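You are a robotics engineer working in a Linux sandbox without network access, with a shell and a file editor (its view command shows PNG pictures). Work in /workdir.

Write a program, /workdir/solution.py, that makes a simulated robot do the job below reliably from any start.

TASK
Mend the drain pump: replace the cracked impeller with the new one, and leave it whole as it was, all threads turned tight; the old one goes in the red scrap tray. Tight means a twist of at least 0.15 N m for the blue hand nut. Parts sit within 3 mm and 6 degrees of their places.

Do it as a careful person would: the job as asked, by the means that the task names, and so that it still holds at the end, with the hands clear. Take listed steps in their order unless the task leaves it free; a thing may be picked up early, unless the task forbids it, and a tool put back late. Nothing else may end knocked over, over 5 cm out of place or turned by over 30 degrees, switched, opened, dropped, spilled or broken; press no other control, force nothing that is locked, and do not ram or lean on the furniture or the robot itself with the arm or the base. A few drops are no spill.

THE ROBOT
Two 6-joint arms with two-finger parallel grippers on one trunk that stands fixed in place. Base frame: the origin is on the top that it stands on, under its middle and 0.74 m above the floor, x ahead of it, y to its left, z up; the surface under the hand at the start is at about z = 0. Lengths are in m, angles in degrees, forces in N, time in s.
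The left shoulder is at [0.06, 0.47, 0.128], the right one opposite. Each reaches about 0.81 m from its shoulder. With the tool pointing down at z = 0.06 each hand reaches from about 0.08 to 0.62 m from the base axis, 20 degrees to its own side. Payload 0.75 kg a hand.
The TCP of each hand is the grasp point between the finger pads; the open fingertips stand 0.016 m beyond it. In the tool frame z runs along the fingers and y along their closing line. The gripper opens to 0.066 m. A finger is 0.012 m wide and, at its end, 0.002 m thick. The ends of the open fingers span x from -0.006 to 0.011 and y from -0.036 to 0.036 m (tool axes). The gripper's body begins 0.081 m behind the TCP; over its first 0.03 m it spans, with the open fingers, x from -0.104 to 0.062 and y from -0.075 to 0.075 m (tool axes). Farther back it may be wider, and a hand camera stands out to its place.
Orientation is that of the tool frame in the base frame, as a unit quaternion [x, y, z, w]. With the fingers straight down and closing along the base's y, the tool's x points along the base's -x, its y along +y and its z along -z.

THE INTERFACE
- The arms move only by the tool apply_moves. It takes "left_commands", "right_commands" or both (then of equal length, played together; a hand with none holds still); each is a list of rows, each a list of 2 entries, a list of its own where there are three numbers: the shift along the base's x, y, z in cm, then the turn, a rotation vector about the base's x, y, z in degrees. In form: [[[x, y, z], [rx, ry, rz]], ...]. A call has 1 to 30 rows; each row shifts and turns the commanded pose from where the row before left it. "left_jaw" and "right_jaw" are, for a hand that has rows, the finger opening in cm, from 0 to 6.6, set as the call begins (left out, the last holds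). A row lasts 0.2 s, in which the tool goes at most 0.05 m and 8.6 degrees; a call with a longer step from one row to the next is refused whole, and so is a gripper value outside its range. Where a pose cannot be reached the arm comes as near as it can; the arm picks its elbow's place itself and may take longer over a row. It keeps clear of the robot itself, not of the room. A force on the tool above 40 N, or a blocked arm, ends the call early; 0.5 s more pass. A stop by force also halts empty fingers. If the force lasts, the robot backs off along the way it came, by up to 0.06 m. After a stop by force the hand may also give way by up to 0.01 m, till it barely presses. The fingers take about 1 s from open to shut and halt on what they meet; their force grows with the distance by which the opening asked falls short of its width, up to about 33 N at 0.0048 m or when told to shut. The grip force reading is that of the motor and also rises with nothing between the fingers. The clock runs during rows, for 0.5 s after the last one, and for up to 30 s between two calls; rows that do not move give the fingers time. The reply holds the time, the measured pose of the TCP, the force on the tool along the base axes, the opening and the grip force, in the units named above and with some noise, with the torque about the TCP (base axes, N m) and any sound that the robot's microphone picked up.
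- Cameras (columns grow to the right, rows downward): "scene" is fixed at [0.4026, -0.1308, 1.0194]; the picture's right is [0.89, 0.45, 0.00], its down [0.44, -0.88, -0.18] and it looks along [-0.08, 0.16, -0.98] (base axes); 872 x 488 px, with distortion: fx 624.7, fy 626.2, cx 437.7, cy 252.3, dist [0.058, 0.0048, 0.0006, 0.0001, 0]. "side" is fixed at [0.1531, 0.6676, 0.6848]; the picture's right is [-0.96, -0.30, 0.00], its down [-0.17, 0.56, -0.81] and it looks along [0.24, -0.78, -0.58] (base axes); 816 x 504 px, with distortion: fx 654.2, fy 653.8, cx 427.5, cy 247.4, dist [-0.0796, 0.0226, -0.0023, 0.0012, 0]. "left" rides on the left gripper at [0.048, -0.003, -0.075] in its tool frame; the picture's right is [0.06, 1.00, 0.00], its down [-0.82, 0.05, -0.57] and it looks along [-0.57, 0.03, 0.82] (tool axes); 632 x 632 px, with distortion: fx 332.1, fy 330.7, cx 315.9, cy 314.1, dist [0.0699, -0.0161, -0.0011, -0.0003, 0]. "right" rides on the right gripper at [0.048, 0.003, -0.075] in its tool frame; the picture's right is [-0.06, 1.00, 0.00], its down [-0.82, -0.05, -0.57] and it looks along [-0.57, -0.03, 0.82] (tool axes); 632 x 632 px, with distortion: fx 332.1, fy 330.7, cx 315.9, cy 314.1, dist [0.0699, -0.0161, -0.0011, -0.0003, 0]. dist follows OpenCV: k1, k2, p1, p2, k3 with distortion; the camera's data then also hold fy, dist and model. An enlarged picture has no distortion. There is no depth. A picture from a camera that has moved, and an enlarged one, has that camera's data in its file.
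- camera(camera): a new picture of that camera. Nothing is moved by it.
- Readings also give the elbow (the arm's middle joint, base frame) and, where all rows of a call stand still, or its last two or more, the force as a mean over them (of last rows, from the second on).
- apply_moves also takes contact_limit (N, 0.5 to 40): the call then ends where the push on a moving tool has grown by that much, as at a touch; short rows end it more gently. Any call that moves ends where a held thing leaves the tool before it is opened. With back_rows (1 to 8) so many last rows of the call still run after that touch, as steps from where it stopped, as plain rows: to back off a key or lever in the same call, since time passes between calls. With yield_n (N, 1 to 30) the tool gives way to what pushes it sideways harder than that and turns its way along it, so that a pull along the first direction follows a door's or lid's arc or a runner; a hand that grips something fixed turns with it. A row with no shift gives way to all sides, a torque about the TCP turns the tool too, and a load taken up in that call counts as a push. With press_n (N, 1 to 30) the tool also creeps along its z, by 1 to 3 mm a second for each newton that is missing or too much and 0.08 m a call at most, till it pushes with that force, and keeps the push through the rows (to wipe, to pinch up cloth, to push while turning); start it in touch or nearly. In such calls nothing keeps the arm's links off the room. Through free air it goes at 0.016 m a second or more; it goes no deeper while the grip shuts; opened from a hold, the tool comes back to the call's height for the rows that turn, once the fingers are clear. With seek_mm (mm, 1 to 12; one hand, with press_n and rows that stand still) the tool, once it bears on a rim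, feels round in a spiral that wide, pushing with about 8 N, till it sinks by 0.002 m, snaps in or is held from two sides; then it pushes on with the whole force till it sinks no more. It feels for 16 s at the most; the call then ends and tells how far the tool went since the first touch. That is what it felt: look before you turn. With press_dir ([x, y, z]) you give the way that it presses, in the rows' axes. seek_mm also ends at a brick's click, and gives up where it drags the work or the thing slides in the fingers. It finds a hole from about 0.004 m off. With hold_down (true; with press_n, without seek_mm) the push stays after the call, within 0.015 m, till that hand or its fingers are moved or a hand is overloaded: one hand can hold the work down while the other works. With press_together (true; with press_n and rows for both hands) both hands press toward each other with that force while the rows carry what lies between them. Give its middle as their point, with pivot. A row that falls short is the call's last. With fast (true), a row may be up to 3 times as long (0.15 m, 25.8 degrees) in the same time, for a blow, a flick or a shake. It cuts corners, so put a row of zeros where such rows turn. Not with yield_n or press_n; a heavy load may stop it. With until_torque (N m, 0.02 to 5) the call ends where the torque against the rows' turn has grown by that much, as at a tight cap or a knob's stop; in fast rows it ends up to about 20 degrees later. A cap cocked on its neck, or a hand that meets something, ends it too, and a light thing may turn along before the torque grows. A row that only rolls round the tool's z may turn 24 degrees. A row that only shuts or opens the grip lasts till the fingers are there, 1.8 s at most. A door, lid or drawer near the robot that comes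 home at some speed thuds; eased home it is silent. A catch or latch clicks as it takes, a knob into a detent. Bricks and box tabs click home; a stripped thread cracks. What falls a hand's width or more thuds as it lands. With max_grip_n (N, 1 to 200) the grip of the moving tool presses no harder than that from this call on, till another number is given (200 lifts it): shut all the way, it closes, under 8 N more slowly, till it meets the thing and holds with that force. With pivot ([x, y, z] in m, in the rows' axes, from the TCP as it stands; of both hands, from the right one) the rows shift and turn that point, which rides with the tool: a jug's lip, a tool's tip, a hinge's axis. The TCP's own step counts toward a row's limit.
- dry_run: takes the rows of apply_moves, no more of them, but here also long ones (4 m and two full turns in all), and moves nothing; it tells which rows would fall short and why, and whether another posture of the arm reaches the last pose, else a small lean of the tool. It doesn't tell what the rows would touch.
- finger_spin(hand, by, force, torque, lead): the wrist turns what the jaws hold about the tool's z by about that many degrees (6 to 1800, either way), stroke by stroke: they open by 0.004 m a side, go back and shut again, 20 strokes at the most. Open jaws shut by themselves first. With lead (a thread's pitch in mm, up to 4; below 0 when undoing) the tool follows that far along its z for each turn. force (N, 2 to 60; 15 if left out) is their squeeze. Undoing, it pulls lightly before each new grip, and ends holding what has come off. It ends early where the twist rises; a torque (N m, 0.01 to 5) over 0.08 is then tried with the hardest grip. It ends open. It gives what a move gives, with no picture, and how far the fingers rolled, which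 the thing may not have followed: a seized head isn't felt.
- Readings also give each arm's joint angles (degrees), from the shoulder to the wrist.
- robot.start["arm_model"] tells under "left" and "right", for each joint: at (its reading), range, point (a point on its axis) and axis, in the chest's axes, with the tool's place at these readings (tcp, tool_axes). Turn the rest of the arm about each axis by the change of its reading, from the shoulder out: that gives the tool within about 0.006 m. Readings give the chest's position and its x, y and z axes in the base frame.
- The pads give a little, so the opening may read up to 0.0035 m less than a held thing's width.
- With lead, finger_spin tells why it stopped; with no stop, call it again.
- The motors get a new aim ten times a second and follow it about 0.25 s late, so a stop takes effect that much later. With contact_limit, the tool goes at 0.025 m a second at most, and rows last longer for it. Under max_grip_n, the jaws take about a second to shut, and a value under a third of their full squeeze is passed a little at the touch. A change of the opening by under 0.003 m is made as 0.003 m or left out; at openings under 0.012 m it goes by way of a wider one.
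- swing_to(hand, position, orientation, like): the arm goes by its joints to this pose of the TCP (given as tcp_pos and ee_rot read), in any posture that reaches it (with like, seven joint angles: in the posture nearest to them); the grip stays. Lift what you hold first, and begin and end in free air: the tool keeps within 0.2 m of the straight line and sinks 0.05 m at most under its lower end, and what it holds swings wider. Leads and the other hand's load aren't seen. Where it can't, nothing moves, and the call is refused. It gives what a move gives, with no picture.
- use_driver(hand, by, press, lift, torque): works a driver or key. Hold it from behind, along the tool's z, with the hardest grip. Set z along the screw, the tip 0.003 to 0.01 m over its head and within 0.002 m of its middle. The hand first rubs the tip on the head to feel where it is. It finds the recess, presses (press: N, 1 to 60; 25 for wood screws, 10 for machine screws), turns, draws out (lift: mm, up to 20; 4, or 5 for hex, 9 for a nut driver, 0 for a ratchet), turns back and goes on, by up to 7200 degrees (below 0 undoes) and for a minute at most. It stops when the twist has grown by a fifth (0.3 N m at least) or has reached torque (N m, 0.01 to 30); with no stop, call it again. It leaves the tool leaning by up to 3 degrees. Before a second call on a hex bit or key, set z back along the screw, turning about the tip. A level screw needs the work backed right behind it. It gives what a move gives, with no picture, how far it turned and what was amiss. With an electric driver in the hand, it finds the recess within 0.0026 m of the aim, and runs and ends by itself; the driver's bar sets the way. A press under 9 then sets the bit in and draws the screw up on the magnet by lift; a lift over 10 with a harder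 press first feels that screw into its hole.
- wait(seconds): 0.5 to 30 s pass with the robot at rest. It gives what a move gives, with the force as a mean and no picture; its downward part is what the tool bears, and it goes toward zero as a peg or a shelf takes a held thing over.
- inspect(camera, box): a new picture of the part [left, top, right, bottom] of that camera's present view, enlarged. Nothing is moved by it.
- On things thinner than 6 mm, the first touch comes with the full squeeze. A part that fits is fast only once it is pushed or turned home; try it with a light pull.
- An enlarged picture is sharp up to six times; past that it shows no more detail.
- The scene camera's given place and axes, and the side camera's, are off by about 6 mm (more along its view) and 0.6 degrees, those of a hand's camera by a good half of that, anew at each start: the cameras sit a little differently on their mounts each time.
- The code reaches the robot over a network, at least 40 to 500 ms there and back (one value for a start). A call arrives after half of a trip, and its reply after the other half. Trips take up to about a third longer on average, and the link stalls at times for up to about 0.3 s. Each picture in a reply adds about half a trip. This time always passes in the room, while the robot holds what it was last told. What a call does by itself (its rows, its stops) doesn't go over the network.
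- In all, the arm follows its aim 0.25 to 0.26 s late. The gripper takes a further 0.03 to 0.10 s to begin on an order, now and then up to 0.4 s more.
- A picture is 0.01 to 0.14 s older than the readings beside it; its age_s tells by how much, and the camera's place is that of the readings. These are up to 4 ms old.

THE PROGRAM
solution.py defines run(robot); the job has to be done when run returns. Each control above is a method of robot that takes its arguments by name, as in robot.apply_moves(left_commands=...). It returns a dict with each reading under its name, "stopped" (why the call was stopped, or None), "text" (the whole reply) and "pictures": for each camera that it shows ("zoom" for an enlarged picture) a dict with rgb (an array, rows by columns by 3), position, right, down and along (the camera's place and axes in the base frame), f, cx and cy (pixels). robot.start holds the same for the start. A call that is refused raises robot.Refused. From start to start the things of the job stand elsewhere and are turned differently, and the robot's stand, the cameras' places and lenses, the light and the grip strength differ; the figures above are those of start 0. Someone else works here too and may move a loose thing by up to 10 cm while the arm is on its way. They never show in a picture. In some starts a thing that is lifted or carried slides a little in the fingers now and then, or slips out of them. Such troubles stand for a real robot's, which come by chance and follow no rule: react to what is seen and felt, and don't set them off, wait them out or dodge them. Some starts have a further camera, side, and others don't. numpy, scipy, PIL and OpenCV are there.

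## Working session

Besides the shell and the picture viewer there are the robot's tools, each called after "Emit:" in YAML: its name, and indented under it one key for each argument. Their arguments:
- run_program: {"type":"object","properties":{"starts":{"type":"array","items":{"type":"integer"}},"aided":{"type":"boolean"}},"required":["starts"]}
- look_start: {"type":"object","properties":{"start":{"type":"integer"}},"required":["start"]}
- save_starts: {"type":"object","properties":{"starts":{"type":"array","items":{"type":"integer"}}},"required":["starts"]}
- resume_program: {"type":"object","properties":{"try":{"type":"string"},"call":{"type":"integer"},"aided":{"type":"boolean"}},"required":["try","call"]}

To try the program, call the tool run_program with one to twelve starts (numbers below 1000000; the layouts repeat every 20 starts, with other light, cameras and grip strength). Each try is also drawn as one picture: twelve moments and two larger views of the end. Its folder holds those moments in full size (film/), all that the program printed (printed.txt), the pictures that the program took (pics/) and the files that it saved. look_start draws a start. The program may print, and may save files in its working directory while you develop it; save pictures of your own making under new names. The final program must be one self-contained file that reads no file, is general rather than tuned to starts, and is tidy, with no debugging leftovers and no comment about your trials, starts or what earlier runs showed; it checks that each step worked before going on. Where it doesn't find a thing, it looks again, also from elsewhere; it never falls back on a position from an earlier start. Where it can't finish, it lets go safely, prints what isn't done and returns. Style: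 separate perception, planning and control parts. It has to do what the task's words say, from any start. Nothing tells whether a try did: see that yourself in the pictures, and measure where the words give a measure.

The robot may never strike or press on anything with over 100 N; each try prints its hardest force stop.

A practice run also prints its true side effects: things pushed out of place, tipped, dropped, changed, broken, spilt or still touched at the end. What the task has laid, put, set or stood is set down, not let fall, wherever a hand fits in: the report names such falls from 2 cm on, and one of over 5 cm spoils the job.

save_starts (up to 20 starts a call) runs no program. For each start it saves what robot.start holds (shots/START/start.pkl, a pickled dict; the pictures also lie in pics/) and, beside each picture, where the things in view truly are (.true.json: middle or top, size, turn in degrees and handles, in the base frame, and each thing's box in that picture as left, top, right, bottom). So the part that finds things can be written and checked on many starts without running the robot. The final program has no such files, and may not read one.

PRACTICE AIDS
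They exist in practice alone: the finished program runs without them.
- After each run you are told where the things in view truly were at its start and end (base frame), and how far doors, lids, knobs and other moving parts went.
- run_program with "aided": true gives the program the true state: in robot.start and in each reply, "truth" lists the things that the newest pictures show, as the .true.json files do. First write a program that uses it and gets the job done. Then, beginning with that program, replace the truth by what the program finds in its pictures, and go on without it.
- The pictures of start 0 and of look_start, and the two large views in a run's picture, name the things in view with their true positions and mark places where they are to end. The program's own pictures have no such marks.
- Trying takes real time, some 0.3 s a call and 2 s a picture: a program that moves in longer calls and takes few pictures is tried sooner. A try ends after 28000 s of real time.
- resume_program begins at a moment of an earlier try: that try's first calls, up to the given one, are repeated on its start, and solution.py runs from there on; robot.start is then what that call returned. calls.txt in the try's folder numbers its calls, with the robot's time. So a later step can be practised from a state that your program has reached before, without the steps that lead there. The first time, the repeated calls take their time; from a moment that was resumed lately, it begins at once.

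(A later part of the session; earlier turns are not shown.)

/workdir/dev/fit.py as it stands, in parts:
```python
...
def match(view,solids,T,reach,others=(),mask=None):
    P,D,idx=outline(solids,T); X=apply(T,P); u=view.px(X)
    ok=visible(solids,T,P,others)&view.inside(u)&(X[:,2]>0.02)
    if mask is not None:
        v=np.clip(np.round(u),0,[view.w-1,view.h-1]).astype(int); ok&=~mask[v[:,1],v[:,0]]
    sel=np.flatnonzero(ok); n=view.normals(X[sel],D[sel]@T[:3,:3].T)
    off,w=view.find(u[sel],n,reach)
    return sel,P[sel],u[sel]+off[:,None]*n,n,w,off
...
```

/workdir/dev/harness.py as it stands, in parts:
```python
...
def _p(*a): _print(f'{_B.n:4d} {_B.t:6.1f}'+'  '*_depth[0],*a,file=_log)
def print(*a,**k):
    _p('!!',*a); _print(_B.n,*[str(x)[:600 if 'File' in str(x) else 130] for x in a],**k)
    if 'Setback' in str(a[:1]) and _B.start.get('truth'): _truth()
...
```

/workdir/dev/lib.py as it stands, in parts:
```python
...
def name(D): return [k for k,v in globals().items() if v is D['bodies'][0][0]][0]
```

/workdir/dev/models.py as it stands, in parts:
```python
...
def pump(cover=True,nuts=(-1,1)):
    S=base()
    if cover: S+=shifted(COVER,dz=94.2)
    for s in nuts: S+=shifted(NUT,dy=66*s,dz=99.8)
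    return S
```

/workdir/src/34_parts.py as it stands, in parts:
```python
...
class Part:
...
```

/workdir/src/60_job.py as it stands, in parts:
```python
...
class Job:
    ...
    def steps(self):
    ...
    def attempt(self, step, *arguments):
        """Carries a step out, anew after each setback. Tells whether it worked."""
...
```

```bash
cd /workdir; cat src/34_parts.py; cat dev/harness.py; cat dev/build.py; cat dev/e_hidden.py
```

```text
# ======================================================================================
# Perception: the parts, and what is known of the bench
# ======================================================================================

CLEAR, FAIR = 0.75, 0.55  # qualities of a match: one that needs no second search, and one that is still believed
POOR = 0.45               # the least quality for a part whose place is known beforehand
FEW_SAMPLES = 60          # a match for the pump with fewer edge samples isn't believed
WORK_AREA = (440, 570)    # how far the hands go beyond the pump, and to either side of the trunk


@dataclass(eq=False)
class Part:
    name: str
    shape: Shape
    colour: Callable
    radius: float        # of the patch that it makes, seen from above
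    grip_height: float   # of the TCP over its underside
    widths: tuple        # at which it is gripped: round its neck, and across its disc if the fingers span that
    seat: np.ndarray     # its place in the pump's frame
    mouth: float         # the height in the pump at which it begins to slide onto its place
    period: float        # the turn after which it looks the same; 0 if it is round
    tilts: tuple         # at which it can lie on the table
    rights: float        # the tilt from which it surely settles upright
    thread: float = 0.0  # how far over its seat its thread takes hold
    fitted: bool = True  # whether it is in the pump
    seated: bool = True  # whether it sits there as it should
    pose: np.ndarray = None
    lost_at: np.ndarray = None

    @property
    def middle(self):
        return np.array([0, 0, self.shape.corners[:, 2].max() / 2])

    def is_spanned(self, hold):
        """Whether the fingers close across its disc, as they do when they come from its side or from below."""
        return len(self.widths) > 1 and tilt(hold @ DOWN) > 62

    def width(self, hold=DOWN):
        return self.widths[1] if self.is_spanned(hold) else self.widths[0]

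    def opening(self, hold=DOWN):
        return min(self.width(hold) + 16, FULL_OPENING)

    def spun(self, pose, spacing):
        """The pose, turned about the part's axis in all the ways that look different."""
        return [pose @ turn(z=angle) for angle in np.arange(0, max(self.period, 1), spacing)]

    def nearest(self, pose, other):
        """Of all poses that look the same as this one, the nearest to the other."""
        spin = heading(inverse(other) @ pose)
        return pose @ turn(z=(wrap(spin, self.period) if self.period else 0) - spin)

    def on_table(self, rotation):
        """The pose in which the part, turned so, touches the table with its middle over the origin."""
        pose = rotation @ shift(*-self.middle)
        return shift(z=-transform(pose, self.shape.corners)[:, 2].min()) @ pose

    def lying(self, place, angle):
        """The poses in which the part can lie at a place, tilted by an angle."""
        poses = [self.on_table(pose) for pose in self.spun(turn(y=angle), 15 if angle == 0 else 30)]
        return [place @ turn(z=way) @ pose for pose in poses for way in range(0, 360, 20 if angle % 180 else 360)]

    def take_pose(self, match):
        """Takes its pose from a match, if that can be believed."""
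        if match.quality < FAIR or match.samples < 40:
            return False
        pose = levelled(match.pose) if tilt(match.pose) < 6 else match.pose
        self.pose = pose if self.pose is None else self.nearest(pose, self.pose)
        return True

    def take_seat(self, match, pump, rise):
        """Whether a match shows it seated. If so, it takes that pose as far as the seat's play and the rise allow."""
        seat = (pump @ self.seat)[:3, 3]
        offset = match.pose[:3, 3] - seat
        self.seated = match.quality >= POOR and offset[2] < rise + 3 and tilt(match.pose) < 4
        if self.seated:
            place = seat + np.clip(offset, (-1.1, -1.1, 0), (1.1, 1.1, rise))
            self.pose = placed(levelled(self.nearest(match.pose, self.pose)), place)
        return self.seated

    def lose(self):
        if self.pose is not None:
            self.lost_at = self.pose
        self.pose, self.fitted, self.seated = None, False, False


class Bench:
    """Where the pump, its parts and the other things stand."""

    def __init__(self, shoulders):
        self.fixtures = [TRUNK, *[(PEDESTAL, shift(*shoulder[:2])) for shoulder in shoulders]]
        self.nuts = [Part("hand nut", NUT, is_blue, 13.5, 23.5, (27,), seat, 118.3, 0, (0, 90, 180), 12, thread=7)
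                     for seat in NUT_SEATS]
        self.cover = Part("cover", COVER, is_grey, 38, 55, (27,), COVER_SEAT, 118.3, 180, (0, 117, 180), 35)
        self.sieve = Part("sieve", SIEVE, is_green, 35, 26, (33,), SIEVE_SEAT, 94, 0, (0, 127, 180), 45)
        self.old_impeller = Part("cracked impeller", IMPELLER, is_brown, 26, 27, (15, 53), IMPELLER_SEAT, 98.3, 60,
                                 (0, 132), 45)
        self.new_impeller = replace(self.old_impeller, name="new impeller", colour=is_white, fitted=False, seated=False)
        self.parts = [*self.nuts, self.cover, self.sieve, self.old_impeller, self.new_impeller]
        self.pump = self.tray = self.leaflet = self.bare = None

    def place_pump(self, pose):
        self.pump = pose
        for part in self.parts:
            if part.fitted:
                part.pose = pose @ part.seat

    def pump_bodies(self, but=None):
        """The pump with the parts that are in it, in its own frame."""
        return alone(PUMP) + [(part.shape, inverse(self.pump) @ part.pose)
                              for part in self.parts if part.fitted and part is not but]

    def bodies(self, but=None):
        bodies = [*self.fixtures, self.leaflet, (PUMP, self.pump), (TRAY, self.tray)]
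        bodies += [(part.shape, part.pose) for part in self.parts if part is not but]
        return [body for body in bodies if body is not None and body[1] is not None]

    def takes_in(self, points):
        """Whether the points lie over that part of the table on which the work is done."""
        return bool((points[:, 0] < self.pump[0, 3] + WORK_AREA[0]).all() and (abs(points[:, 1]) < WORK_AREA[1]).all())

    def is_outlying(self, point):
        return not self.takes_in(point + ring(160, 0)[:, :3])

    def in_tray(self, part):
        return (np.abs(transform(inverse(self.tray) @ part.pose, part.middle)) < (55, 45, 25)).all()

    def gap(self, points, but=None):
        """The least distance from the points to anything on the table."""
        return min(shape.distance(transform(inverse(pose), points)) for shape, pose in self.bodies(but))

    def clearance(self, points, but=None):
        return min(points[:, 2].min(), self.gap(points, but))

    def admits(self, part, match):
        """Whether a match can be this part. It mustn't be its twin, and needs more support inside another thing."""
        twins = [twin for twin in self.parts if twin.shape is part.shape and twin is not part and twin.pose is not None]
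        if any(np.linalg.norm((match.pose - twin.pose)[:3] @ (*part.middle, 1)) < 20 for twin in twins):
            return False
        return match.support > (15 if self.gap(transform(match.pose, part.shape.corners), but=part) > -4 else 30)


def calibrate_eye(view, opening):
    """The camera's true pose on the tool, from where the fingers show; None if they don't show clearly."""
    guesses = [shift(*view.camera[:3, 2] * depth) @ view.tool for depth in (-8, -4, 0, 4, 8)]
    background = view.only(lambda red, blue, light: light > -1)
    background.screens = []
    match = search(background, alone(finger_edges(opening)), guesses, (5, 5, 5, 0.6, 0.6, 0.6), reach=40, keep=5)
    return inverse(match.pose) @ view.camera if match.quality > 0.93 else None


def match_pump(view, bodies, pump):
    """The pump's match in a hand's view: near where it is expected, or else wherever the arm's errors allow."""
    spread, wide_spread = (6, 6, 6, 2, 2, 3), (12, 12, 10, 3, 3, 4)
    match = best(fit(view, bodies, pump, spread, CLOSE), search(view, bodies, [pump], spread, reach=24))
    for leans, enough in (((-3, 0, 3), CLEAR), (range(-9, 10, 3), 0.7)):
        if match.quality < enough:
            guesses = [shift(z=rise) @ about(view.tool[:3, 3], turn(x, y, z)) @ pump
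                       for rise, x, y, z in product((-5, 5), leans, leans, range(-8, 9, 4))]
            wide = search(view, bodies, guesses, wide_spread, reach=110, keep=4 * len(leans))
            match = best_supported(match, wide, fit(view, bodies, wide.pose, wide_spread))
    return match


def right_way_round(view, match):
    """Of a match for the closed pump and its half turn, the one that more of the picture speaks for."""
    other = fit(view, CLOSED_PUMP, match.pose @ turn(z=180), (6, 6, 6, 2, 2, 3), reaches=(3, 2, 2))
    return best_supported(match, other)


def match_part(view, part, reach):
    """The match for a loose part near its pose, in any heading."""
    bodies, spread = alone(part.shape), (10, 10, 4, 1, 1, 6)
    guesses = [shift(z=rise) @ part.pose for rise in (0, -4, 4)]
    match = search(view, bodies, guesses, spread, reach)
    if match.quality > CLEAR:
        return match
    guesses = [shift(z=rise) @ pose for pose in part.spun(part.pose, 7.5) for rise in (-8, -3, 3, 8)]
    return best(match, search(view, bodies, guesses, spread, reach, keep=6))


def in_colour(view, part, match):
    """The match, or a void one if the picture doesn't have the part's colour there, be it in shade."""
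    pixels = view.pixels(transform(match.pose, visible_edges(view, alone(part.shape), match.pose)[:, :3]))
    if len(pixels) < 20:
        return NO_MATCH
    columns, rows = np.round(0.85 * pixels + 0.15 * pixels.mean(0)).astype(int).T
    coloured = view.mask(lambda red, blue, light: part.colour(red, blue, light + 0.5))
    return match if coloured[rows, columns].mean() > 0.25 else NO_MATCH


def match_stray(view, bench, part, places):
    """The match for a part that lies in any way near one of the places."""
    bodies, spread = alone(part.shape), (10, 10, 6, 3, 3, 10)
    matches = [search(view, bodies, part.lying(shift(z=rise) @ place, angle), spread, reach=40)
               for place, angle, rise in product(places, part.tilts, (-5, 5))]
    matches = [in_colour(view, part, match) for match in matches if bench.admits(part, match)]
    return best_supported(NO_MATCH, *matches)


def match_fallen_back(view, part, pump):
    """The match for a part that has come to rest at or over its place in the pump, perhaps askew."""
    seat, leans = pump @ part.seat, [(0, 0), (12, 0), (-12, 0), (0, 12), (0, -12)]
    guesses = [shift(z=rise) @ pose @ turn(*lean) for pose in part.spun(seat, 15)
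               for rise, lean in product(np.arange(0, part.mouth - seat[2, 3] + 6, 6), leans)]
    return in_colour(view, part, search(view, alone(part.shape), guesses, (8, 8, 6, 8, 8, 8), reach=50, keep=10))


def match_fitted(view, part, pump):
    """The match for a part in the pump: on its seat, unless the picture clearly shows it stuck on its way down."""
    bodies, seat = alone(part.shape), placed(levelled(part.pose), (pump @ part.seat)[:3, 3])
    seated = search(view, bodies, [seat], (1, 1, 0.3, 0.5, 0.5, 3), reach=4)
    stuck = search(view, bodies, [shift(z=rise) @ part.pose for rise in (0, 3, 6, -3)], (1, 1, 4, 2, 2, 3), 6, keep=4)
    return in_colour(view, part, stuck if stuck.quality > seated.quality + 0.1 else seated)


def match_held(view, part, held):
    """The match, in the tool's frame, for a part that may have slid or swivelled between the fingers."""
    into_tool, view = inverse(view.tool), copy(view)
    view.camera, view.screens = into_tool @ view.camera, [(shape, into_tool @ pose) for shape, pose in view.screens]

    def among(depths, swivels, reach):
        guesses = [shift(z=depth) @ about((0, 0, 8), turn(y=swivel)) @ centred(held)
                   for depth, swivel in product(depths, swivels)]
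        return search(view, alone(part.shape), guesses, (3, 0.6, 3, 0.8, 3, 4), reach, keep=5)

    match = among((0, -2, 2), (0, -5, 5), reach=24)
    return match if match.quality > 0.65 else best(match, among(range(-8, 17, 3), range(-30, 31, 6), reach=40))


def centred(held):
    """A pose in the tool's frame as the flat fingers force it: the part's axis midway between them."""
    axis = held[:3, 2]
    return placed(turn(*np.degrees(np.cross(axis, unit(axis * (1, 0, 1))))) @ held, held[:3, 3] * (1, 0, 1))


def stray_places(view, bench, part):
    """Patches of a part's colour that no other thing on the bench accounts for."""
    eye, places = view.camera[:3, 3], patches(view, part.colour, part.radius, part.middle[2])
    others = [(shape, inverse(pose)) for shape, pose in bench.bodies(but=part)]
    return [place for place in places if bench.takes_in(transform(place, ring(40, 0)[:, :3])) and not any(
        shape.hides(transform(into_shape, eye), transform(into_shape @ place, part.middle[None]), 4)[0]
        for shape, into_shape in others)]
# ---------------- development harness (appended to the program by dev/build.py) ----------------
import pickle as _pk, io as _io, os as _os, time as _time, traceback as _tb, functools as _ft
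np.set_printoptions(linewidth=220,suppress=True,precision=1)
class _Bot:
    def __init__(s,r): s.r=r; s.start=r.start; s.Refused=r.Refused; s.n=0; s.t=r.start.get('time',0); s.truth=None; s.last=r.start
    def __getattr__(s,k):
        f=getattr(s.r,k)
        def g(**a):
            s.n+=1; r=f(**a); s.t=r.get('time',s.t); s.truth=r.get('truth',s.truth); s.last=r
            if r.get('stopped'): _p('STOP',r['stopped'])
            if 'sound' in r['text'].lower() or 'heard' in r['text'].lower(): _p('SOUND',[l for l in r['text'].splitlines() if 'sound' in l.lower() or 'heard' in l.lower()])
            return r
        return g
_B=None; _depth=[0]; _views=[0]
_log=open('log.txt','w',buffering=1); _print=print
def _p(*a): _print(f'{_B.n:4d} {_B.t:6.1f}'+'  '*_depth[0],*a,file=_log)
def print(*a,**k):
    _p('!!',*a); _print(_B.n,*[str(x)[:600 if 'File' in str(x) else 130] for x in a],**k)
    if 'Setback' in str(a[:1]) and _B.start.get('truth'): _truth()
def _sh(T): return 'None' if T is None else f'{np.round(T[:3,3],1)} r{np.round(turn_of(T),1)}'
def _hs(T): return f'{np.round(T[:3,3],1)} lean{np.round(np.degrees(T[:2,2]),1)} yaw{heading(T@DOWN):.0f}'
class _P(_pk.Pickler):
    def persistent_id(s,o):
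        if o is _B: return '_B'
        if isinstance(o,(type,Shape)) or callable(o):
            for k,v in globals().items():
                if v is o and not k.startswith('_'): return k
class _U(_pk.Unpickler):
    def persistent_load(s,k): return globals()[k]
def _dump(o,f):
    with open(f,'wb') as h: _P(h).dump(o)
def _wrap(owner,name,before=None,after=None,indent=False):
    f=getattr(owner,name) if owner else globals()[name]
    @_ft.wraps(f)
    def g(*a,**k):
        if before: before(*a,**k)
        _depth[0]+=indent
        try: r=f(*a,**k)
        finally: _depth[0]-=indent
        if after: after(r,*a,**k)
        return r
    if owner: setattr(owner,name,g)
    else: globals()[name]=g
def _searched(m,view,bodies,guesses,spread,reach=30,keep=3):
    names={id(v):k for k,v in globals().items() if isinstance(v,Shape)}
    d=step_between(guesses[0],m.pose); _p(f'search#{_views[0]}',names.get(id(bodies[0][0]),'?'),len(bodies),f'q={m.quality:.2f} n={m.samples} d',d[0],d[1],'at',m.pose[:3,3])
    _dump(dict(rgb=view.rgb.astype(np.uint8),focal=view.focal,centre=view.centre,camera=view.camera,tool=getattr(view,'tool',None),screens=view.screens,bodies=bodies,guesses=guesses,spread=spread,reach=reach,keep=keep,match=m),f's{_views[0]:03d}.pkl'); _views[0]+=1
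_wrap(None,'search',after=_searched)
_wrap(None,'plan_transfer',after=lambda p,b,h,part,*a:_p('plan',p and (p.hand.side,_hs(part.pose@p.hold),'->',_hs(p.goal@p.hold),p.is_stopover)))
_wrap(Hand,'correct',after=lambda r,h,*a:_p('corr',h.offset,turn_of(h.lean_error),round(turn_of(h.roll_error)[2],1),'at',_hs(h.pose),'held '+_sh(DOWN@h.held) if h.load else ''))
_wrap(Hand,'travel',after=lambda r,h,b,t,**k:_p('travel',h.side,_hs(t),'miss',step_between(t,h.pose)[0],'bias',h.bias))
_wrap(Hand,'settle',after=lambda r,h,t,**k:_p('settle miss',*step_between(t,h.pose)))
def _moved(r,h,t,**k):
    if k.get('learning')==0: _p('  step miss',step_between(t,h.pose)[0],'z',round(h.pose[2,3],1),'F',h.reading('contact_force'))
_wrap(Hand,'move',after=_moved)
_wrap(Hand,'roll',after=lambda r,h,a,**k:_p('roll',round(a),_hs(h.pose),'F',h.reading('contact_force'),'T',h.reading('wrist_torque').tolist(),'w',round(h.opening,1)))
for _c,_n,_f in [(c,n,f) for c in (Job,Surveyor) for n,f in vars(c).items()]+[(Hand,'let_go',Hand.let_go)]:
    if callable(_f) and not _n.startswith('_') and _n not in('steps','attempt','wind_back','plan','take_bearings','check_load','spot','sight','follow_thread','stand_clear','overviews','nearest_hand','correct_by_pump','look_at_scene','find'):
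        _wrap(_c,_n,before=lambda j,*a,_n=_n,**k:_p('>',_n,*[x.name if isinstance(x,Part) else f'{x.side} w={x.opening:.1f}' for x in a if isinstance(x,(Part,Hand))]),indent=True)
def _truth(only=''):
    r=_B.inspect(camera='scene',box=[0,0,800,480])
    _p('TRUTH',[(t['name'][-8:],[round(1e3*x) for x in t['centre']],t['yaw'],t['tilt']) for t in r.get('truth',[]) if 'centre' in t and only in t['name'] and 'leaf' not in t['name']])
_run=run
def run(robot):
    global _B
    _B=_Bot(robot)
    if RESUME:
        job,_B.n=_U(open(f'/workdir/runs/{RESUME[0]}/job{RESUME[1]}.pkl','rb')).load(); first=RESUME[1]
        before=[h.read_pose for h in job.hands]; job.eyes.link.reply=_B.wait(seconds=0.5)
        for h,was in zip(job.hands,before):
            if np.abs(h.read_pose-was)[:3,3].max()>(8 if h.resting else 3): return print('RESUME DIVERGED',h.side,_sh(was),_sh(h.read_pose))
    else: job,first=Job(_B),0
    try:
        if 'experiment' in globals(): return experiment(job)
        for i,(_,step,arguments) in enumerate(job.steps()):
            if i<first: continue
            _dump((job,_B.n),f'job{i}.pkl'); _p(f'=== step {i}')
            if i>=UNTIL: break
            if not job.attempt(step,*arguments): print('FAILED at step',i); break
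        else: print('DONE')
    except Exception: print(''.join(l for l in _tb.format_exc().splitlines(True) if 'File' in l and ', in g' not in l)[-500:],_tb.format_exc()[-200:])

_order0=Link.order
def _order(self,control,**a):
    r=_order0(self,control,**a)
    if 'out of reach' in r['text']: _p('REACH',[l[:400] for l in r['text'].splitlines() if 'reach' in l],r['left_joint angles'],r['right_joint angles'])
    return r
Link.order=_order
"""build.py final | build.py dev [run step] [until=N] [exp=file]"""
import sys,glob
src='\n\n'.join(open(f).read() for f in sorted(glob.glob('/workdir/src/*.py')))
if sys.argv[1]=='dev':
    kw=dict(a.split('=') for a in sys.argv[2:] if '=' in a); pos=[a for a in sys.argv[2:] if '=' not in a]
    src+=f"\n\nRESUME={(pos[0],int(pos[1])) if pos else None}\nUNTIL={kw.get('until',99)}\n"+open('/workdir/dev/harness.py').read()
    if 'exp' in kw: src+=open(kw['exp']).read()
    if pos: print([l for l in open(f'/workdir/runs/{pos[0]}/log.txt') if f'=== step {pos[1]}\n' in l])
open('/workdir/solution.py','w').write(src); compile(src,'s','exec')

def experiment(job):
    b=job.bench
    for i,(_,step,a) in enumerate(job.steps()[:5]):
        if not job.attempt(step,*a): return print('FAILED early')
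    orig=Surveyor.overviews
    def hands_only(self,near=None):
        for v in orig(self,near):
            if hasattr(v,'tool'): yield v
    Surveyor.overviews=hands_only
    out=[]
    for part in (b.new_impeller,b.sieve,b.cover,*b.nuts):
        was=part.pose; part.lose(); n=_B.n; part.lost_at=shift(*100*turn(z=n*77.0)[:3,0])@was
        try: job.eyes.search_for(part); out.append((part.name[-5:],_B.n-n,round(apart(was,part.pose)),round(tilt(part.pose))))
        except Setback as s: out.append((part.name[-5:],'NOT FOUND',np.round(was[:2,3])))
        part.pose=was
    _print(out)
```

```bash
cd /workdir; cat > dev/e_second.py <<'E'

def experiment(job):
    calls=[0]; out=[]
    orig=Part.take_seat
    def picky(self,match,pump,rise):
        calls[0]+=1
        out.append((self.name[-5:],round(match.quality,2),round(float((match.pose-pump@self.seat)[2,3]),1)))
        if calls[0]%2: self.seated=False; return False
        return orig(self,match,pump,rise)
    Part.take_seat=picky
    for i,(_,step,a) in enumerate(job.steps()):
        _p(f'=== step {i}')
        if not job.attempt(step,*a): print('FAILED at',i); break
    else: print('DONE')
    _print(out)
E
python3 dev/build.py dev exp=dev/e_second.py
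```

```text
(no output)
```

Emit:
run_program:
  starts: [159,146,153]
  aided: true

```text
start 159: the program ran to its end; ended at 1113 s after 750 calls; force stops 0; side effects: none; picture: runs/054_start159/film.png
truly, at the start (base frame, m): new impeller middle [0.303, 0.23, 0.014], turned -94.0 degrees; fluff sieve middle [0.28, 0.1, 0.103], turned -90.0 degrees; pump cover middle [0.28, 0.1, 0.121], turned -90.0 degrees; blue hand nut middle [0.28, 0.166, 0.113], turned -90.0 degrees; blue hand nut middle [0.28, 0.034, 0.113], turned -90.0 degrees; red scrap tray top [0.28, -0.24, 0.003], turned -90.0 degrees; leaflet middle [0.513, 0.214, 0.133], turned -78.0 degrees; red scrap tray middle [0.28, -0.24, 0.018], turned -90.0 degrees
truly, at the end (base frame, m): new impeller middle [0.28, 0.099, 0.092], turned -149.0 degrees; fluff sieve middle [0.279, 0.1, 0.103], turned -90.0 degrees; pump cover middle [0.28, 0.099, 0.121], turned -89.0 degrees; blue hand nut middle [0.28, 0.166, 0.113], turned -112.0 degrees; blue hand nut middle [0.28, 0.034, 0.113], turned 20.0 degrees; cracked impeller middle [0.286, -0.237, 0.018], turned -150.0 degrees; red scrap tray top [0.28, -0.24, 0.003], turned -90.0 degrees; red scrap tray middle [0.28, -0.24, 0.018], turned -90.0 degrees; leaflet middle [0.513, 0.214, 0.133], turned -78.0 degrees
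750 DONE
[('eller', 0.81, 0.2), ('eller', 0.93, -0.4), ('sieve', 0.9, 1.8), ('sieve', 0.94, 0.0), ('cover', 0.74, -0.0), ('cover', 0.78, -0.2), ('d nut', 0.92, 5.5), ('d nut', 0.92, 5.7), ('d nut', 0.89, -0.0), ('d nut', 0.91, 0.1), ('d nut', 0.89, 5.5), ('d nut', 0.91, 1.2), ('d nut', 0.88, 0.1), ('d nut', 0.89, -0.0)]

start 146: the program ran to its end; ended at 999 s after 675 calls; force stops 0; side effects: none; picture: runs/054_start146/film.png
truly, at the start (base frame, m): new impeller middle [0.237, -0.052, 0.014], turned 159.0 degrees; fluff sieve middle [0.33, 0.0, 0.103], turned -90.0 degrees; pump cover middle [0.33, 0.0, 0.121], turned -90.0 degrees; blue hand nut middle [0.33, 0.066, 0.113], turned -90.0 degrees; blue hand nut middle [0.33, -0.066, 0.113], turned -90.0 degrees; red scrap tray top [0.439, -0.184, 0.003], turned -97.0 degrees; red scrap tray middle [0.439, -0.184, 0.018], turned -97.0 degrees; leaflet middle [0.677, 0.112, 0.133], turned -88.0 degrees
truly, at the end (base frame, m): new impeller middle [0.33, 0.0, 0.092], turned 150.0 degrees; fluff sieve middle [0.33, 0.0, 0.103], turned -89.0 degrees; pump cover middle [0.331, 0.001, 0.121], turned -90.0 degrees; blue hand nut middle [0.33, 0.066, 0.113], turned -113.0 degrees; blue hand nut middle [0.33, -0.066, 0.113], turned -122.0 degrees; cracked impeller middle [0.441, -0.184, 0.018], turned -98.0 degrees; red scrap tray top [0.439, -0.184, 0.003], turned -97.0 degrees; red scrap tray middle [0.439, -0.184, 0.018], turned -97.0 degrees
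675 DONE
[('eller', 0.9, 0.4), ('eller', 0.96, 0.6), ('sieve', 0.85, -0.5), ('sieve', 0.96, -0.1), ('cover', 0.84, 0.1), ('cover', 0.82, 2.2), ('d nut', 0.96, 5.5), ('d nut', 0.96, 5.6), ('d nut', 0.95, -0.2), ('d nut', 0.97, 0.4), ('d nut', 0.9, 5.5), ('d nut', 0.92, 3.2), ('d nut', 0.92, -0.1), ('d nut', 0.87, -2.2)]

start 153: the program ran to its end; ended at 970 s after 726 calls; force stops 0; side effects: none; picture: runs/054_start153/film.png
truly, at the start (base frame, m): new impeller middle [0.322, -0.026, 0.014], turned -43.0 degrees; fluff sieve middle [0.28, 0.1, 0.103], turned -90.0 degrees; pump cover middle [0.28, 0.1, 0.121], turned -90.0 degrees; blue hand nut middle [0.28, 0.166, 0.113], turned -90.0 degrees; blue hand nut middle [0.28, 0.034, 0.113], turned -90.0 degrees; red scrap tray top [0.28, -0.24, 0.003], turned -90.0 degrees; red scrap tray middle [0.28, -0.24, 0.018], turned -90.0 degrees; leaflet middle [0.565, -0.02, 0.133], turned -85.0 degrees
truly, at the end (base frame, m): new impeller middle [0.28, 0.099, 0.092], turned -28.0 degrees; fluff sieve middle [0.28, 0.099, 0.103], turned -89.0 degrees; pump cover middle [0.281, 0.099, 0.121], turned -90.0 degrees; blue hand nut middle [0.28, 0.166, 0.113], turned -121.0 degrees; blue hand nut middle [0.28, 0.034, 0.113], turned 14.0 degrees; cracked impeller middle [0.281, -0.245, 0.018], turned -151.0 degrees; red scrap tray top [0.28, -0.24, 0.003], turned -90.0 degrees; red scrap tray middle [0.28, -0.24, 0.018], turned -90.0 degrees
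726 DONE
[('eller', 0.84, 0.2), ('eller', 0.95, 0.6), ('sieve', 0.96, 1.2), ('sieve', 1.0, 0.0), ('cover', 0.8, 0.1), ('cover', 0.77, -0.1), ('d nut', 0.94, 5.6), ('d nut', 0.9, 5.6), ('d nut', 0.95, -0.0), ('d nut', 0.96, 0.4), ('d nut', 0.9, 5.5), ('d nut', 0.92, 1.2), ('d nut', 0.93, -0.1), ('d nut', 0.93, -2.4)]
```

```bash
cd /workdir; python3 dev/build.py final; cp solution.py dev/sol_055.py; rm -rf dev/src_055; cp -r src dev/src_055; wc solution.py; awk 'length>120' solution.py | wc -l; grep -n "open(\|pickle\|truth" solution.py | head; python3 -m pyflakes solution.py 2>/dev/null | head
```

```text
 1895 10561 90700 solution.py
0
```

Emit:
run_program:
  starts: [175,176,177,178,179,180,181,182,183,184,185,186]

```text
start 175: the program ran to its end; ended at 1116 s after 706 calls; force stops 0; side effects: none; picture: runs/055_start175/film.png
truly, at the start (base frame, m): new impeller middle [0.322, -0.166, 0.014], turned -58.0 degrees; fluff sieve middle [0.33, 0.05, 0.103], turned -90.0 degrees; pump cover middle [0.33, 0.05, 0.121], turned -90.0 degrees; blue hand nut middle [0.33, 0.116, 0.113], turned -90.0 degrees; blue hand nut middle [0.33, -0.016, 0.113], turned -90.0 degrees; red scrap tray top [0.33, -0.29, 0.003], turned -90.0 degrees; red scrap tray middle [0.33, -0.29, 0.018], turned -90.0 degrees; leaflet middle [0.617, 0.112, 0.133], turned -110.0 degrees
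truly, at the end (base frame, m): new impeller middle [0.33, 0.05, 0.092], turned -32.0 degrees; fluff sieve middle [0.33, 0.051, 0.103], turned -89.0 degrees; pump cover middle [0.33, 0.049, 0.121], turned -90.0 degrees; blue hand nut middle [0.33, 0.116, 0.113], turned -142.0 degrees; blue hand nut middle [0.33, -0.016, 0.113], turned -143.0 degrees; cracked impeller middle [0.332, -0.293, 0.018], turned -149.0 degrees; red scrap tray top [0.33, -0.29, 0.003], turned -90.0 degrees; red scrap tray middle [0.33, -0.29, 0.018], turned -90.0 degrees
The pump is mended.

start 176: the program ran to its end; ended at 1182 s after 676 calls; force stops 0; side effects: none; picture: runs/055_start176/film.png
truly, at the start (base frame, m): new impeller middle [0.301, -0.085, 0.014], turned 68.0 degrees; fluff sieve middle [0.28, 0.05, 0.103], turned -90.0 degrees; pump cover middle [0.28, 0.05, 0.121], turned -90.0 degrees; blue hand nut middle [0.28, 0.116, 0.113], turned -90.0 degrees; blue hand nut middle [0.28, -0.016, 0.113], turned -90.0 degrees; red scrap tray top [0.331, -0.247, 0.003], turned 138.0 degrees; red scrap tray middle [0.331, -0.247, 0.018], turned 138.0 degrees; leaflet middle [0.57, 0.105, 0.133], turned -86.0 degrees
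truly, at the end (base frame, m): new impeller middle [0.281, 0.05, 0.092], turned 31.0 degrees; fluff sieve middle [0.28, 0.05, 0.103], turned -89.0 degrees; pump cover middle [0.281, 0.05, 0.121], turned -90.0 degrees; blue hand nut middle [0.28, 0.116, 0.113], turned -103.0 degrees; blue hand nut middle [0.28, -0.016, 0.113], turned -143.0 degrees; cracked impeller middle [0.33, -0.247, 0.018], turned -133.0 degrees; red scrap tray top [0.331, -0.247, 0.003], turned 138.0 degrees; red scrap tray middle [0.331, -0.247, 0.018], turned 138.0 degrees
The pump is mended.

start 177: the program ran to its end; ended at 1017 s after 732 calls; force stops 0; side effects: none; picture: runs/055_start177/film.png
truly, at the start (base frame, m): new impeller middle [0.305, -0.084, 0.014], turned -148.0 degrees; fluff sieve middle [0.23, 0.1, 0.103], turned -90.0 degrees; pump cover middle [0.23, 0.1, 0.121], turned -90.0 degrees; blue hand nut middle [0.23, 0.166, 0.113], turned -90.0 degrees; blue hand nut middle [0.23, 0.034, 0.113], turned -90.0 degrees; red scrap tray top [0.23, -0.24, 0.003], turned -90.0 degrees; red scrap tray middle [0.23, -0.24, 0.018], turned -90.0 degrees; leaflet middle [0.549, 0.016, 0.133], turned -72.0 degrees
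truly, at the end (base frame, m): new impeller middle [0.23, 0.099, 0.092], turned -90.0 degrees; fluff sieve middle [0.23, 0.099, 0.103], turned -90.0 degrees; pump cover middle [0.231, 0.1, 0.121], turned -90.0 degrees; blue hand nut middle [0.23, 0.166, 0.113], turned -138.0 degrees; blue hand nut middle [0.23, 0.034, 0.113], turned 0.0 degrees; cracked impeller middle [0.234, -0.229, 0.018], turned -154.0 degrees; red scrap tray top [0.23, -0.24, 0.003], turned -90.0 degrees; red scrap tray middle [0.23, -0.24, 0.018], turned -90.0 degrees
Setback: the cracked impeller isn't where it was.
Setback: the hand nut isn't where it was.
The pump is mended.

start 178: the program ran to its end; ended at 1072 s after 665 calls; force stops 0; side effects: none; picture: runs/055_start178/film.png
truly, at the start (base frame, m): new impeller middle [0.431, 0.03, 0.014], turned -37.0 degrees; fluff sieve middle [0.33, 0.1, 0.103], turned -90.0 degrees; pump cover middle [0.33, 0.1, 0.121], turned -90.0 degrees; blue hand nut middle [0.33, 0.166, 0.113], turned -90.0 degrees; blue hand nut middle [0.33, 0.034, 0.113], turned -90.0 degrees; red scrap tray top [0.33, -0.111, 0.003], turned -6.0 degrees; red scrap tray middle [0.33, -0.111, 0.018], turned -6.0 degrees; leaflet middle [0.674, 0.188, 0.133], turned -76.0 degrees
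truly, at the end (base frame, m): new impeller middle [0.331, 0.1, 0.092], turned 33.0 degrees; fluff sieve middle [0.329, 0.099, 0.103], turned -90.0 degrees; pump cover middle [0.331, 0.099, 0.121], turned -90.0 degrees; blue hand nut middle [0.33, 0.166, 0.113], turned -127.0 degrees; blue hand nut middle [0.33, 0.034, 0.113], turned 31.0 degrees; cracked impeller middle [0.332, -0.112, 0.018], turned -157.0 degrees; red scrap tray top [0.33, -0.111, 0.003], turned -6.0 degrees
The pump is mended.

start 179: the program ran to its end; ended at 889 s after 691 calls; force stops 0; side effects: none; picture: runs/055_start179/film.png
truly, at the start (base frame, m): new impeller middle [0.303, 0.23, 0.014], turned -94.0 degrees; fluff sieve middle [0.28, 0.1, 0.103], turned -90.0 degrees; pump cover middle [0.28, 0.1, 0.121], turned -90.0 degrees; blue hand nut middle [0.28, 0.166, 0.113], turned -90.0 degrees; blue hand nut middle [0.28, 0.034, 0.113], turned -90.0 degrees; red scrap tray top [0.28, -0.24, 0.003], turned -90.0 degrees; leaflet middle [0.513, 0.214, 0.133], turned -78.0 degrees; red scrap tray middle [0.28, -0.24, 0.018], turned -90.0 degrees
truly, at the end (base frame, m): new impeller middle [0.28, 0.1, 0.092], turned -149.0 degrees; fluff sieve middle [0.28, 0.099, 0.103], turned -90.0 degrees; pump cover middle [0.281, 0.1, 0.121], turned -90.0 degrees; blue hand nut middle [0.28, 0.166, 0.113], turned -118.0 degrees; blue hand nut middle [0.28, 0.034, 0.113], turned 32.0 degrees; cracked impeller middle [0.282, -0.238, 0.018], turned -148.0 degrees; red scrap tray top [0.28, -0.24, 0.003], turned -90.0 degrees; red scrap tray middle [0.28, -0.24, 0.018], turned -90.0 degrees; leaflet middle [0.513, 0.214, 0.133], turned -78.0 degrees
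The pump is mended.

start 180: the program ran to its end; ended at 972 s after 738 calls; force stops 0; side effects: none; picture: runs/055_start180/film.png
truly, at the start (base frame, m): new impeller middle [0.47, -0.011, 0.014], turned -56.0 degrees; fluff sieve middle [0.33, 0.05, 0.103], turned -90.0 degrees; pump cover middle [0.33, 0.05, 0.121], turned -90.0 degrees; blue hand nut middle [0.33, 0.116, 0.113], turned -90.0 degrees; blue hand nut middle [0.33, -0.016, 0.113], turned -90.0 degrees; red scrap tray top [0.441, -0.142, 0.003], turned -90.0 degrees; red scrap tray middle [0.441, -0.142, 0.018], turned -90.0 degrees
truly, at the end (base frame, m): new impeller middle [0.33, 0.051, 0.092], turned -88.0 degrees; fluff sieve middle [0.329, 0.05, 0.103], turned -90.0 degrees; pump cover middle [0.33, 0.05, 0.121], turned -90.0 degrees; blue hand nut middle [0.33, 0.116, 0.113], turned -122.0 degrees; blue hand nut middle [0.33, -0.016, 0.113], turned -141.0 degrees; cracked impeller middle [0.444, -0.142, 0.018], turned -151.0 degrees; red scrap tray top [0.441, -0.142, 0.003], turned -90.0 degrees
The pump is mended.

start 181: the program ran to its end; ended at 923 s after 740 calls; force stops 0; side effects: none; picture: runs/055_start181/film.png
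truly, at the start (base frame, m): new impeller middle [0.227, -0.075, 0.014], turned 140.0 degrees; fluff sieve middle [0.33, 0.05, 0.103], turned -90.0 degrees; pump cover middle [0.33, 0.05, 0.121], turned -90.0 degrees; blue hand nut middle [0.33, 0.116, 0.113], turned -90.0 degrees; blue hand nut middle [0.33, -0.016, 0.113], turned -90.0 degrees; red scrap tray top [0.417, -0.151, 0.003], turned 41.0 degrees; red scrap tray middle [0.417, -0.151, 0.018], turned 41.0 degrees; leaflet middle [0.657, -0.02, 0.133], turned -83.0 degrees
truly, at the end (base frame, m): new impeller middle [0.33, 0.05, 0.092], turned -150.0 degrees; fluff sieve middle [0.33, 0.05, 0.103], turned -91.0 degrees; pump cover middle [0.331, 0.049, 0.121], turned -90.0 degrees; blue hand nut middle [0.33, 0.116, 0.113], turned -102.0 degrees; blue hand nut middle [0.33, -0.016, 0.113], turned -141.0 degrees; cracked impeller middle [0.421, -0.153, 0.018], turned -140.0 degrees; red scrap tray top [0.417, -0.151, 0.003], turned 41.0 degrees; red scrap tray middle [0.417, -0.151, 0.018], turned 41.0 degrees
The pump is mended.

start 182: the program ran to its end; ended at 888 s after 665 calls; force stops 0; side effects: none; picture: runs/055_start182/film.png
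truly, at the start (base frame, m): new impeller middle [0.097, -0.111, 0.014], turned 160.0 degrees; fluff sieve middle [0.28, 0.05, 0.103], turned -90.0 degrees; pump cover middle [0.28, 0.05, 0.121], turned -90.0 degrees; blue hand nut middle [0.28, 0.116, 0.113], turned -90.0 degrees; blue hand nut middle [0.28, -0.016, 0.113], turned -90.0 degrees; red scrap tray top [0.28, -0.29, 0.003], turned -90.0 degrees; red scrap tray middle [0.28, -0.29, 0.018], turned -90.0 degrees; leaflet middle [0.66, 0.093, 0.133], turned -88.0 degrees
truly, at the end (base frame, m): new impeller middle [0.281, 0.05, 0.092], turned -150.0 degrees; fluff sieve middle [0.279, 0.049, 0.103], turned -90.0 degrees; pump cover middle [0.28, 0.05, 0.121], turned -90.0 degrees; blue hand nut middle [0.28, 0.116, 0.113], turned -109.0 degrees; blue hand nut middle [0.28, -0.016, 0.113], turned -131.0 degrees; cracked impeller middle [0.278, -0.293, 0.018], turned -117.0 degrees; red scrap tray top [0.28, -0.29, 0.003], turned -90.0 degrees; red scrap tray middle [0.28, -0.29, 0.018], turned -90.0 degrees
The pump is mended.

start 183: the program ran to its end; ended at 1006 s after 685 calls; force stops 0; side effects: none; picture: runs/055_start183/film.png
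truly, at the start (base frame, m): new impeller middle [0.179, 0.104, 0.014], turned 162.0 degrees; fluff sieve middle [0.28, 0.1, 0.103], turned -90.0 degrees; pump cover middle [0.28, 0.1, 0.121], turned -90.0 degrees; blue hand nut middle [0.28, 0.166, 0.113], turned -90.0 degrees; blue hand nut middle [0.28, 0.034, 0.113], turned -90.0 degrees; red scrap tray top [0.232, -0.122, 0.003], turned 74.0 degrees; leaflet middle [0.611, 0.158, 0.133], turned -102.0 degrees; red scrap tray middle [0.232, -0.122, 0.018], turned 74.0 degrees
truly, at the end (base frame, m): new impeller middle [0.28, 0.099, 0.092], turned 146.0 degrees; fluff sieve middle [0.28, 0.1, 0.103], turned -90.0 degrees; pump cover middle [0.28, 0.099, 0.121], turned -90.0 degrees; blue hand nut middle [0.28, 0.166, 0.113], turned -135.0 degrees; blue hand nut middle [0.28, 0.034, 0.113], turned 19.0 degrees; cracked impeller middle [0.233, -0.127, 0.018], turned -166.0 degrees; red scrap tray top [0.232, -0.122, 0.003], turned 74.0 degrees
Setback: the new impeller isn't where it was.
The pump is mended.

start 184: the program ran to its end; ended at 887 s after 678 calls; force stops 0; side effects: none; picture: runs/055_start184/film.png
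truly, at the start (base frame, m): new impeller middle [0.406, -0.033, 0.014], turned -80.0 degrees; fluff sieve middle [0.33, 0.05, 0.103], turned -90.0 degrees; pump cover middle [0.33, 0.05, 0.121], turned -90.0 degrees; blue hand nut middle [0.33, 0.116, 0.113], turned -90.0 degrees; blue hand nut middle [0.33, -0.016, 0.113], turned -90.0 degrees; red scrap tray top [0.261, -0.156, 0.003], turned 116.0 degrees; red scrap tray middle [0.261, -0.156, 0.018], turned 116.0 degrees; leaflet middle [0.604, 0.085, 0.133], turned -87.0 degrees
truly, at the end (base frame, m): new impeller middle [0.33, 0.05, 0.092], turned -150.0 degrees; fluff sieve middle [0.329, 0.05, 0.103], turned -91.0 degrees; pump cover middle [0.329, 0.05, 0.121], turned -90.0 degrees; blue hand nut middle [0.33, 0.116, 0.113], turned 109.0 degrees; blue hand nut middle [0.33, -0.016, 0.113], turned 175.0 degrees; cracked impeller middle [0.262, -0.152, 0.018], turned -122.0 degrees; red scrap tray top [0.261, -0.156, 0.003], turned 116.0 degrees; red scrap tray middle [0.261, -0.156, 0.018], turned 116.0 degrees
The pump is mended.

start 185: the program ran to its end; ended at 1053 s after 665 calls; force stops 0; side effects: none; picture: runs/055_start185/film.png
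truly, at the start (base frame, m): new impeller middle [0.169, -0.043, 0.014], turned -121.0 degrees; fluff sieve middle [0.28, 0.1, 0.103], turned -90.0 degrees; pump cover middle [0.28, 0.1, 0.121], turned -90.0 degrees; blue hand nut middle [0.28, 0.166, 0.113], turned -90.0 degrees; blue hand nut middle [0.28, 0.034, 0.113], turned -90.0 degrees; red scrap tray top [0.28, -0.24, 0.003], turned -90.0 degrees; red scrap tray middle [0.28, -0.24, 0.018], turned -90.0 degrees; leaflet middle [0.571, 0.014, 0.133], turned -95.0 degrees
truly, at the end (base frame, m): new impeller middle [0.28, 0.099, 0.092], turned -149.0 degrees; fluff sieve middle [0.28, 0.099, 0.103], turned -90.0 degrees; pump cover middle [0.281, 0.099, 0.121], turned -90.0 degrees; blue hand nut middle [0.28, 0.166, 0.113], turned 119.0 degrees; blue hand nut middle [0.28, 0.034, 0.113], turned 16.0 degrees; cracked impeller middle [0.28, -0.24, 0.018], turned -151.0 degrees; red scrap tray top [0.28, -0.24, 0.003], turned -90.0 degrees; red scrap tray middle [0.28, -0.24, 0.018], turned -90.0 degrees
The pump is mended.

start 186: the program ran to its end; ended at 1198 s after 732 calls; force stops 0; side effects: none; picture: runs/055_start186/film.png
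truly, at the start (base frame, m): new impeller middle [0.237, -0.052, 0.014], turned 159.0 degrees; fluff sieve middle [0.33, 0.0, 0.103], turned -90.0 degrees; pump cover middle [0.33, 0.0, 0.121], turned -90.0 degrees; blue hand nut middle [0.33, 0.066, 0.113], turned -90.0 degrees; blue hand nut middle [0.33, -0.066, 0.113], turned -90.0 degrees; red scrap tray top [0.439, -0.184, 0.003], turned -97.0 degrees; red scrap tray middle [0.439, -0.184, 0.018], turned -97.0 degrees
truly, at the end (base frame, m): new impeller middle [0.33, 0.0, 0.092], turned 149.0 degrees; fluff sieve middle [0.329, 0.0, 0.103], turned -87.0 degrees; pump cover middle [0.331, 0.001, 0.121], turned -90.0 degrees; blue hand nut middle [0.33, 0.066, 0.113], turned -118.0 degrees; blue hand nut middle [0.33, -0.066, 0.113], turned -123.0 degrees; cracked impeller middle [0.445, -0.184, 0.018], turned -97.0 degrees; red scrap tray top [0.439, -0.184, 0.003], turned -97.0 degrees; red scrap tray middle [0.439, -0.184, 0.018], turned -97.0 degrees
Setback: the right hand was held up (stopped in row 2 (right hand): the held thing left the tool; the commanded pose is now the measured one).
The pump is mended.
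```

```bash
cd /workdir; ls runs/055_start184; cat runs/055_start184/printed.txt; tail -n 45 runs/055_start184/calls.txt | cut -c1-260
```

```text
calls.txt
film
film.png
pics
printed.txt
solution.py
The pump is mended.
634 802.6 s apply_moves
635 804.7 s apply_moves
636 808.3 s apply_moves
637 809.5 s apply_moves
638 810.2 s apply_moves
639 811.0 s apply_moves
640 817.5 s apply_moves
641 820.3 s apply_moves
642 821.0 s apply_moves
643 822.7 s apply_moves
644 826.4 s apply_moves
645 827.2 s apply_moves
646 828.2 s apply_moves
647 829.0 s apply_moves
648 829.7 s apply_moves
649 836.3 s apply_moves
650 839.0 s apply_moves
651 839.8 s apply_moves
652 841.5 s apply_moves
653 845.0 s apply_moves
654 845.8 s apply_moves
655 847.0 s apply_moves
656 847.7 s apply_moves
657 848.5 s apply_moves
658 855.0 s apply_moves
659 857.8 s apply_moves
660 858.5 s apply_moves
661 859.3 s apply_moves
662 862.9 s apply_moves
663 864.0 s apply_moves
664 864.8 s apply_moves
665 865.6 s apply_moves
666 872.1 s apply_moves
667 873.6 s apply_moves
668 874.4 s apply_moves
669 875.2 s apply_moves
670 875.9 s apply_moves
671 876.9 s apply_moves
672 877.7 s apply_moves
673 879.3 s apply_moves
674 880.2 s apply_moves
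675 880.3 s inspect
676 885.6 s apply_moves
677 886.4 s apply_moves
678 887.2 s swing_to
```

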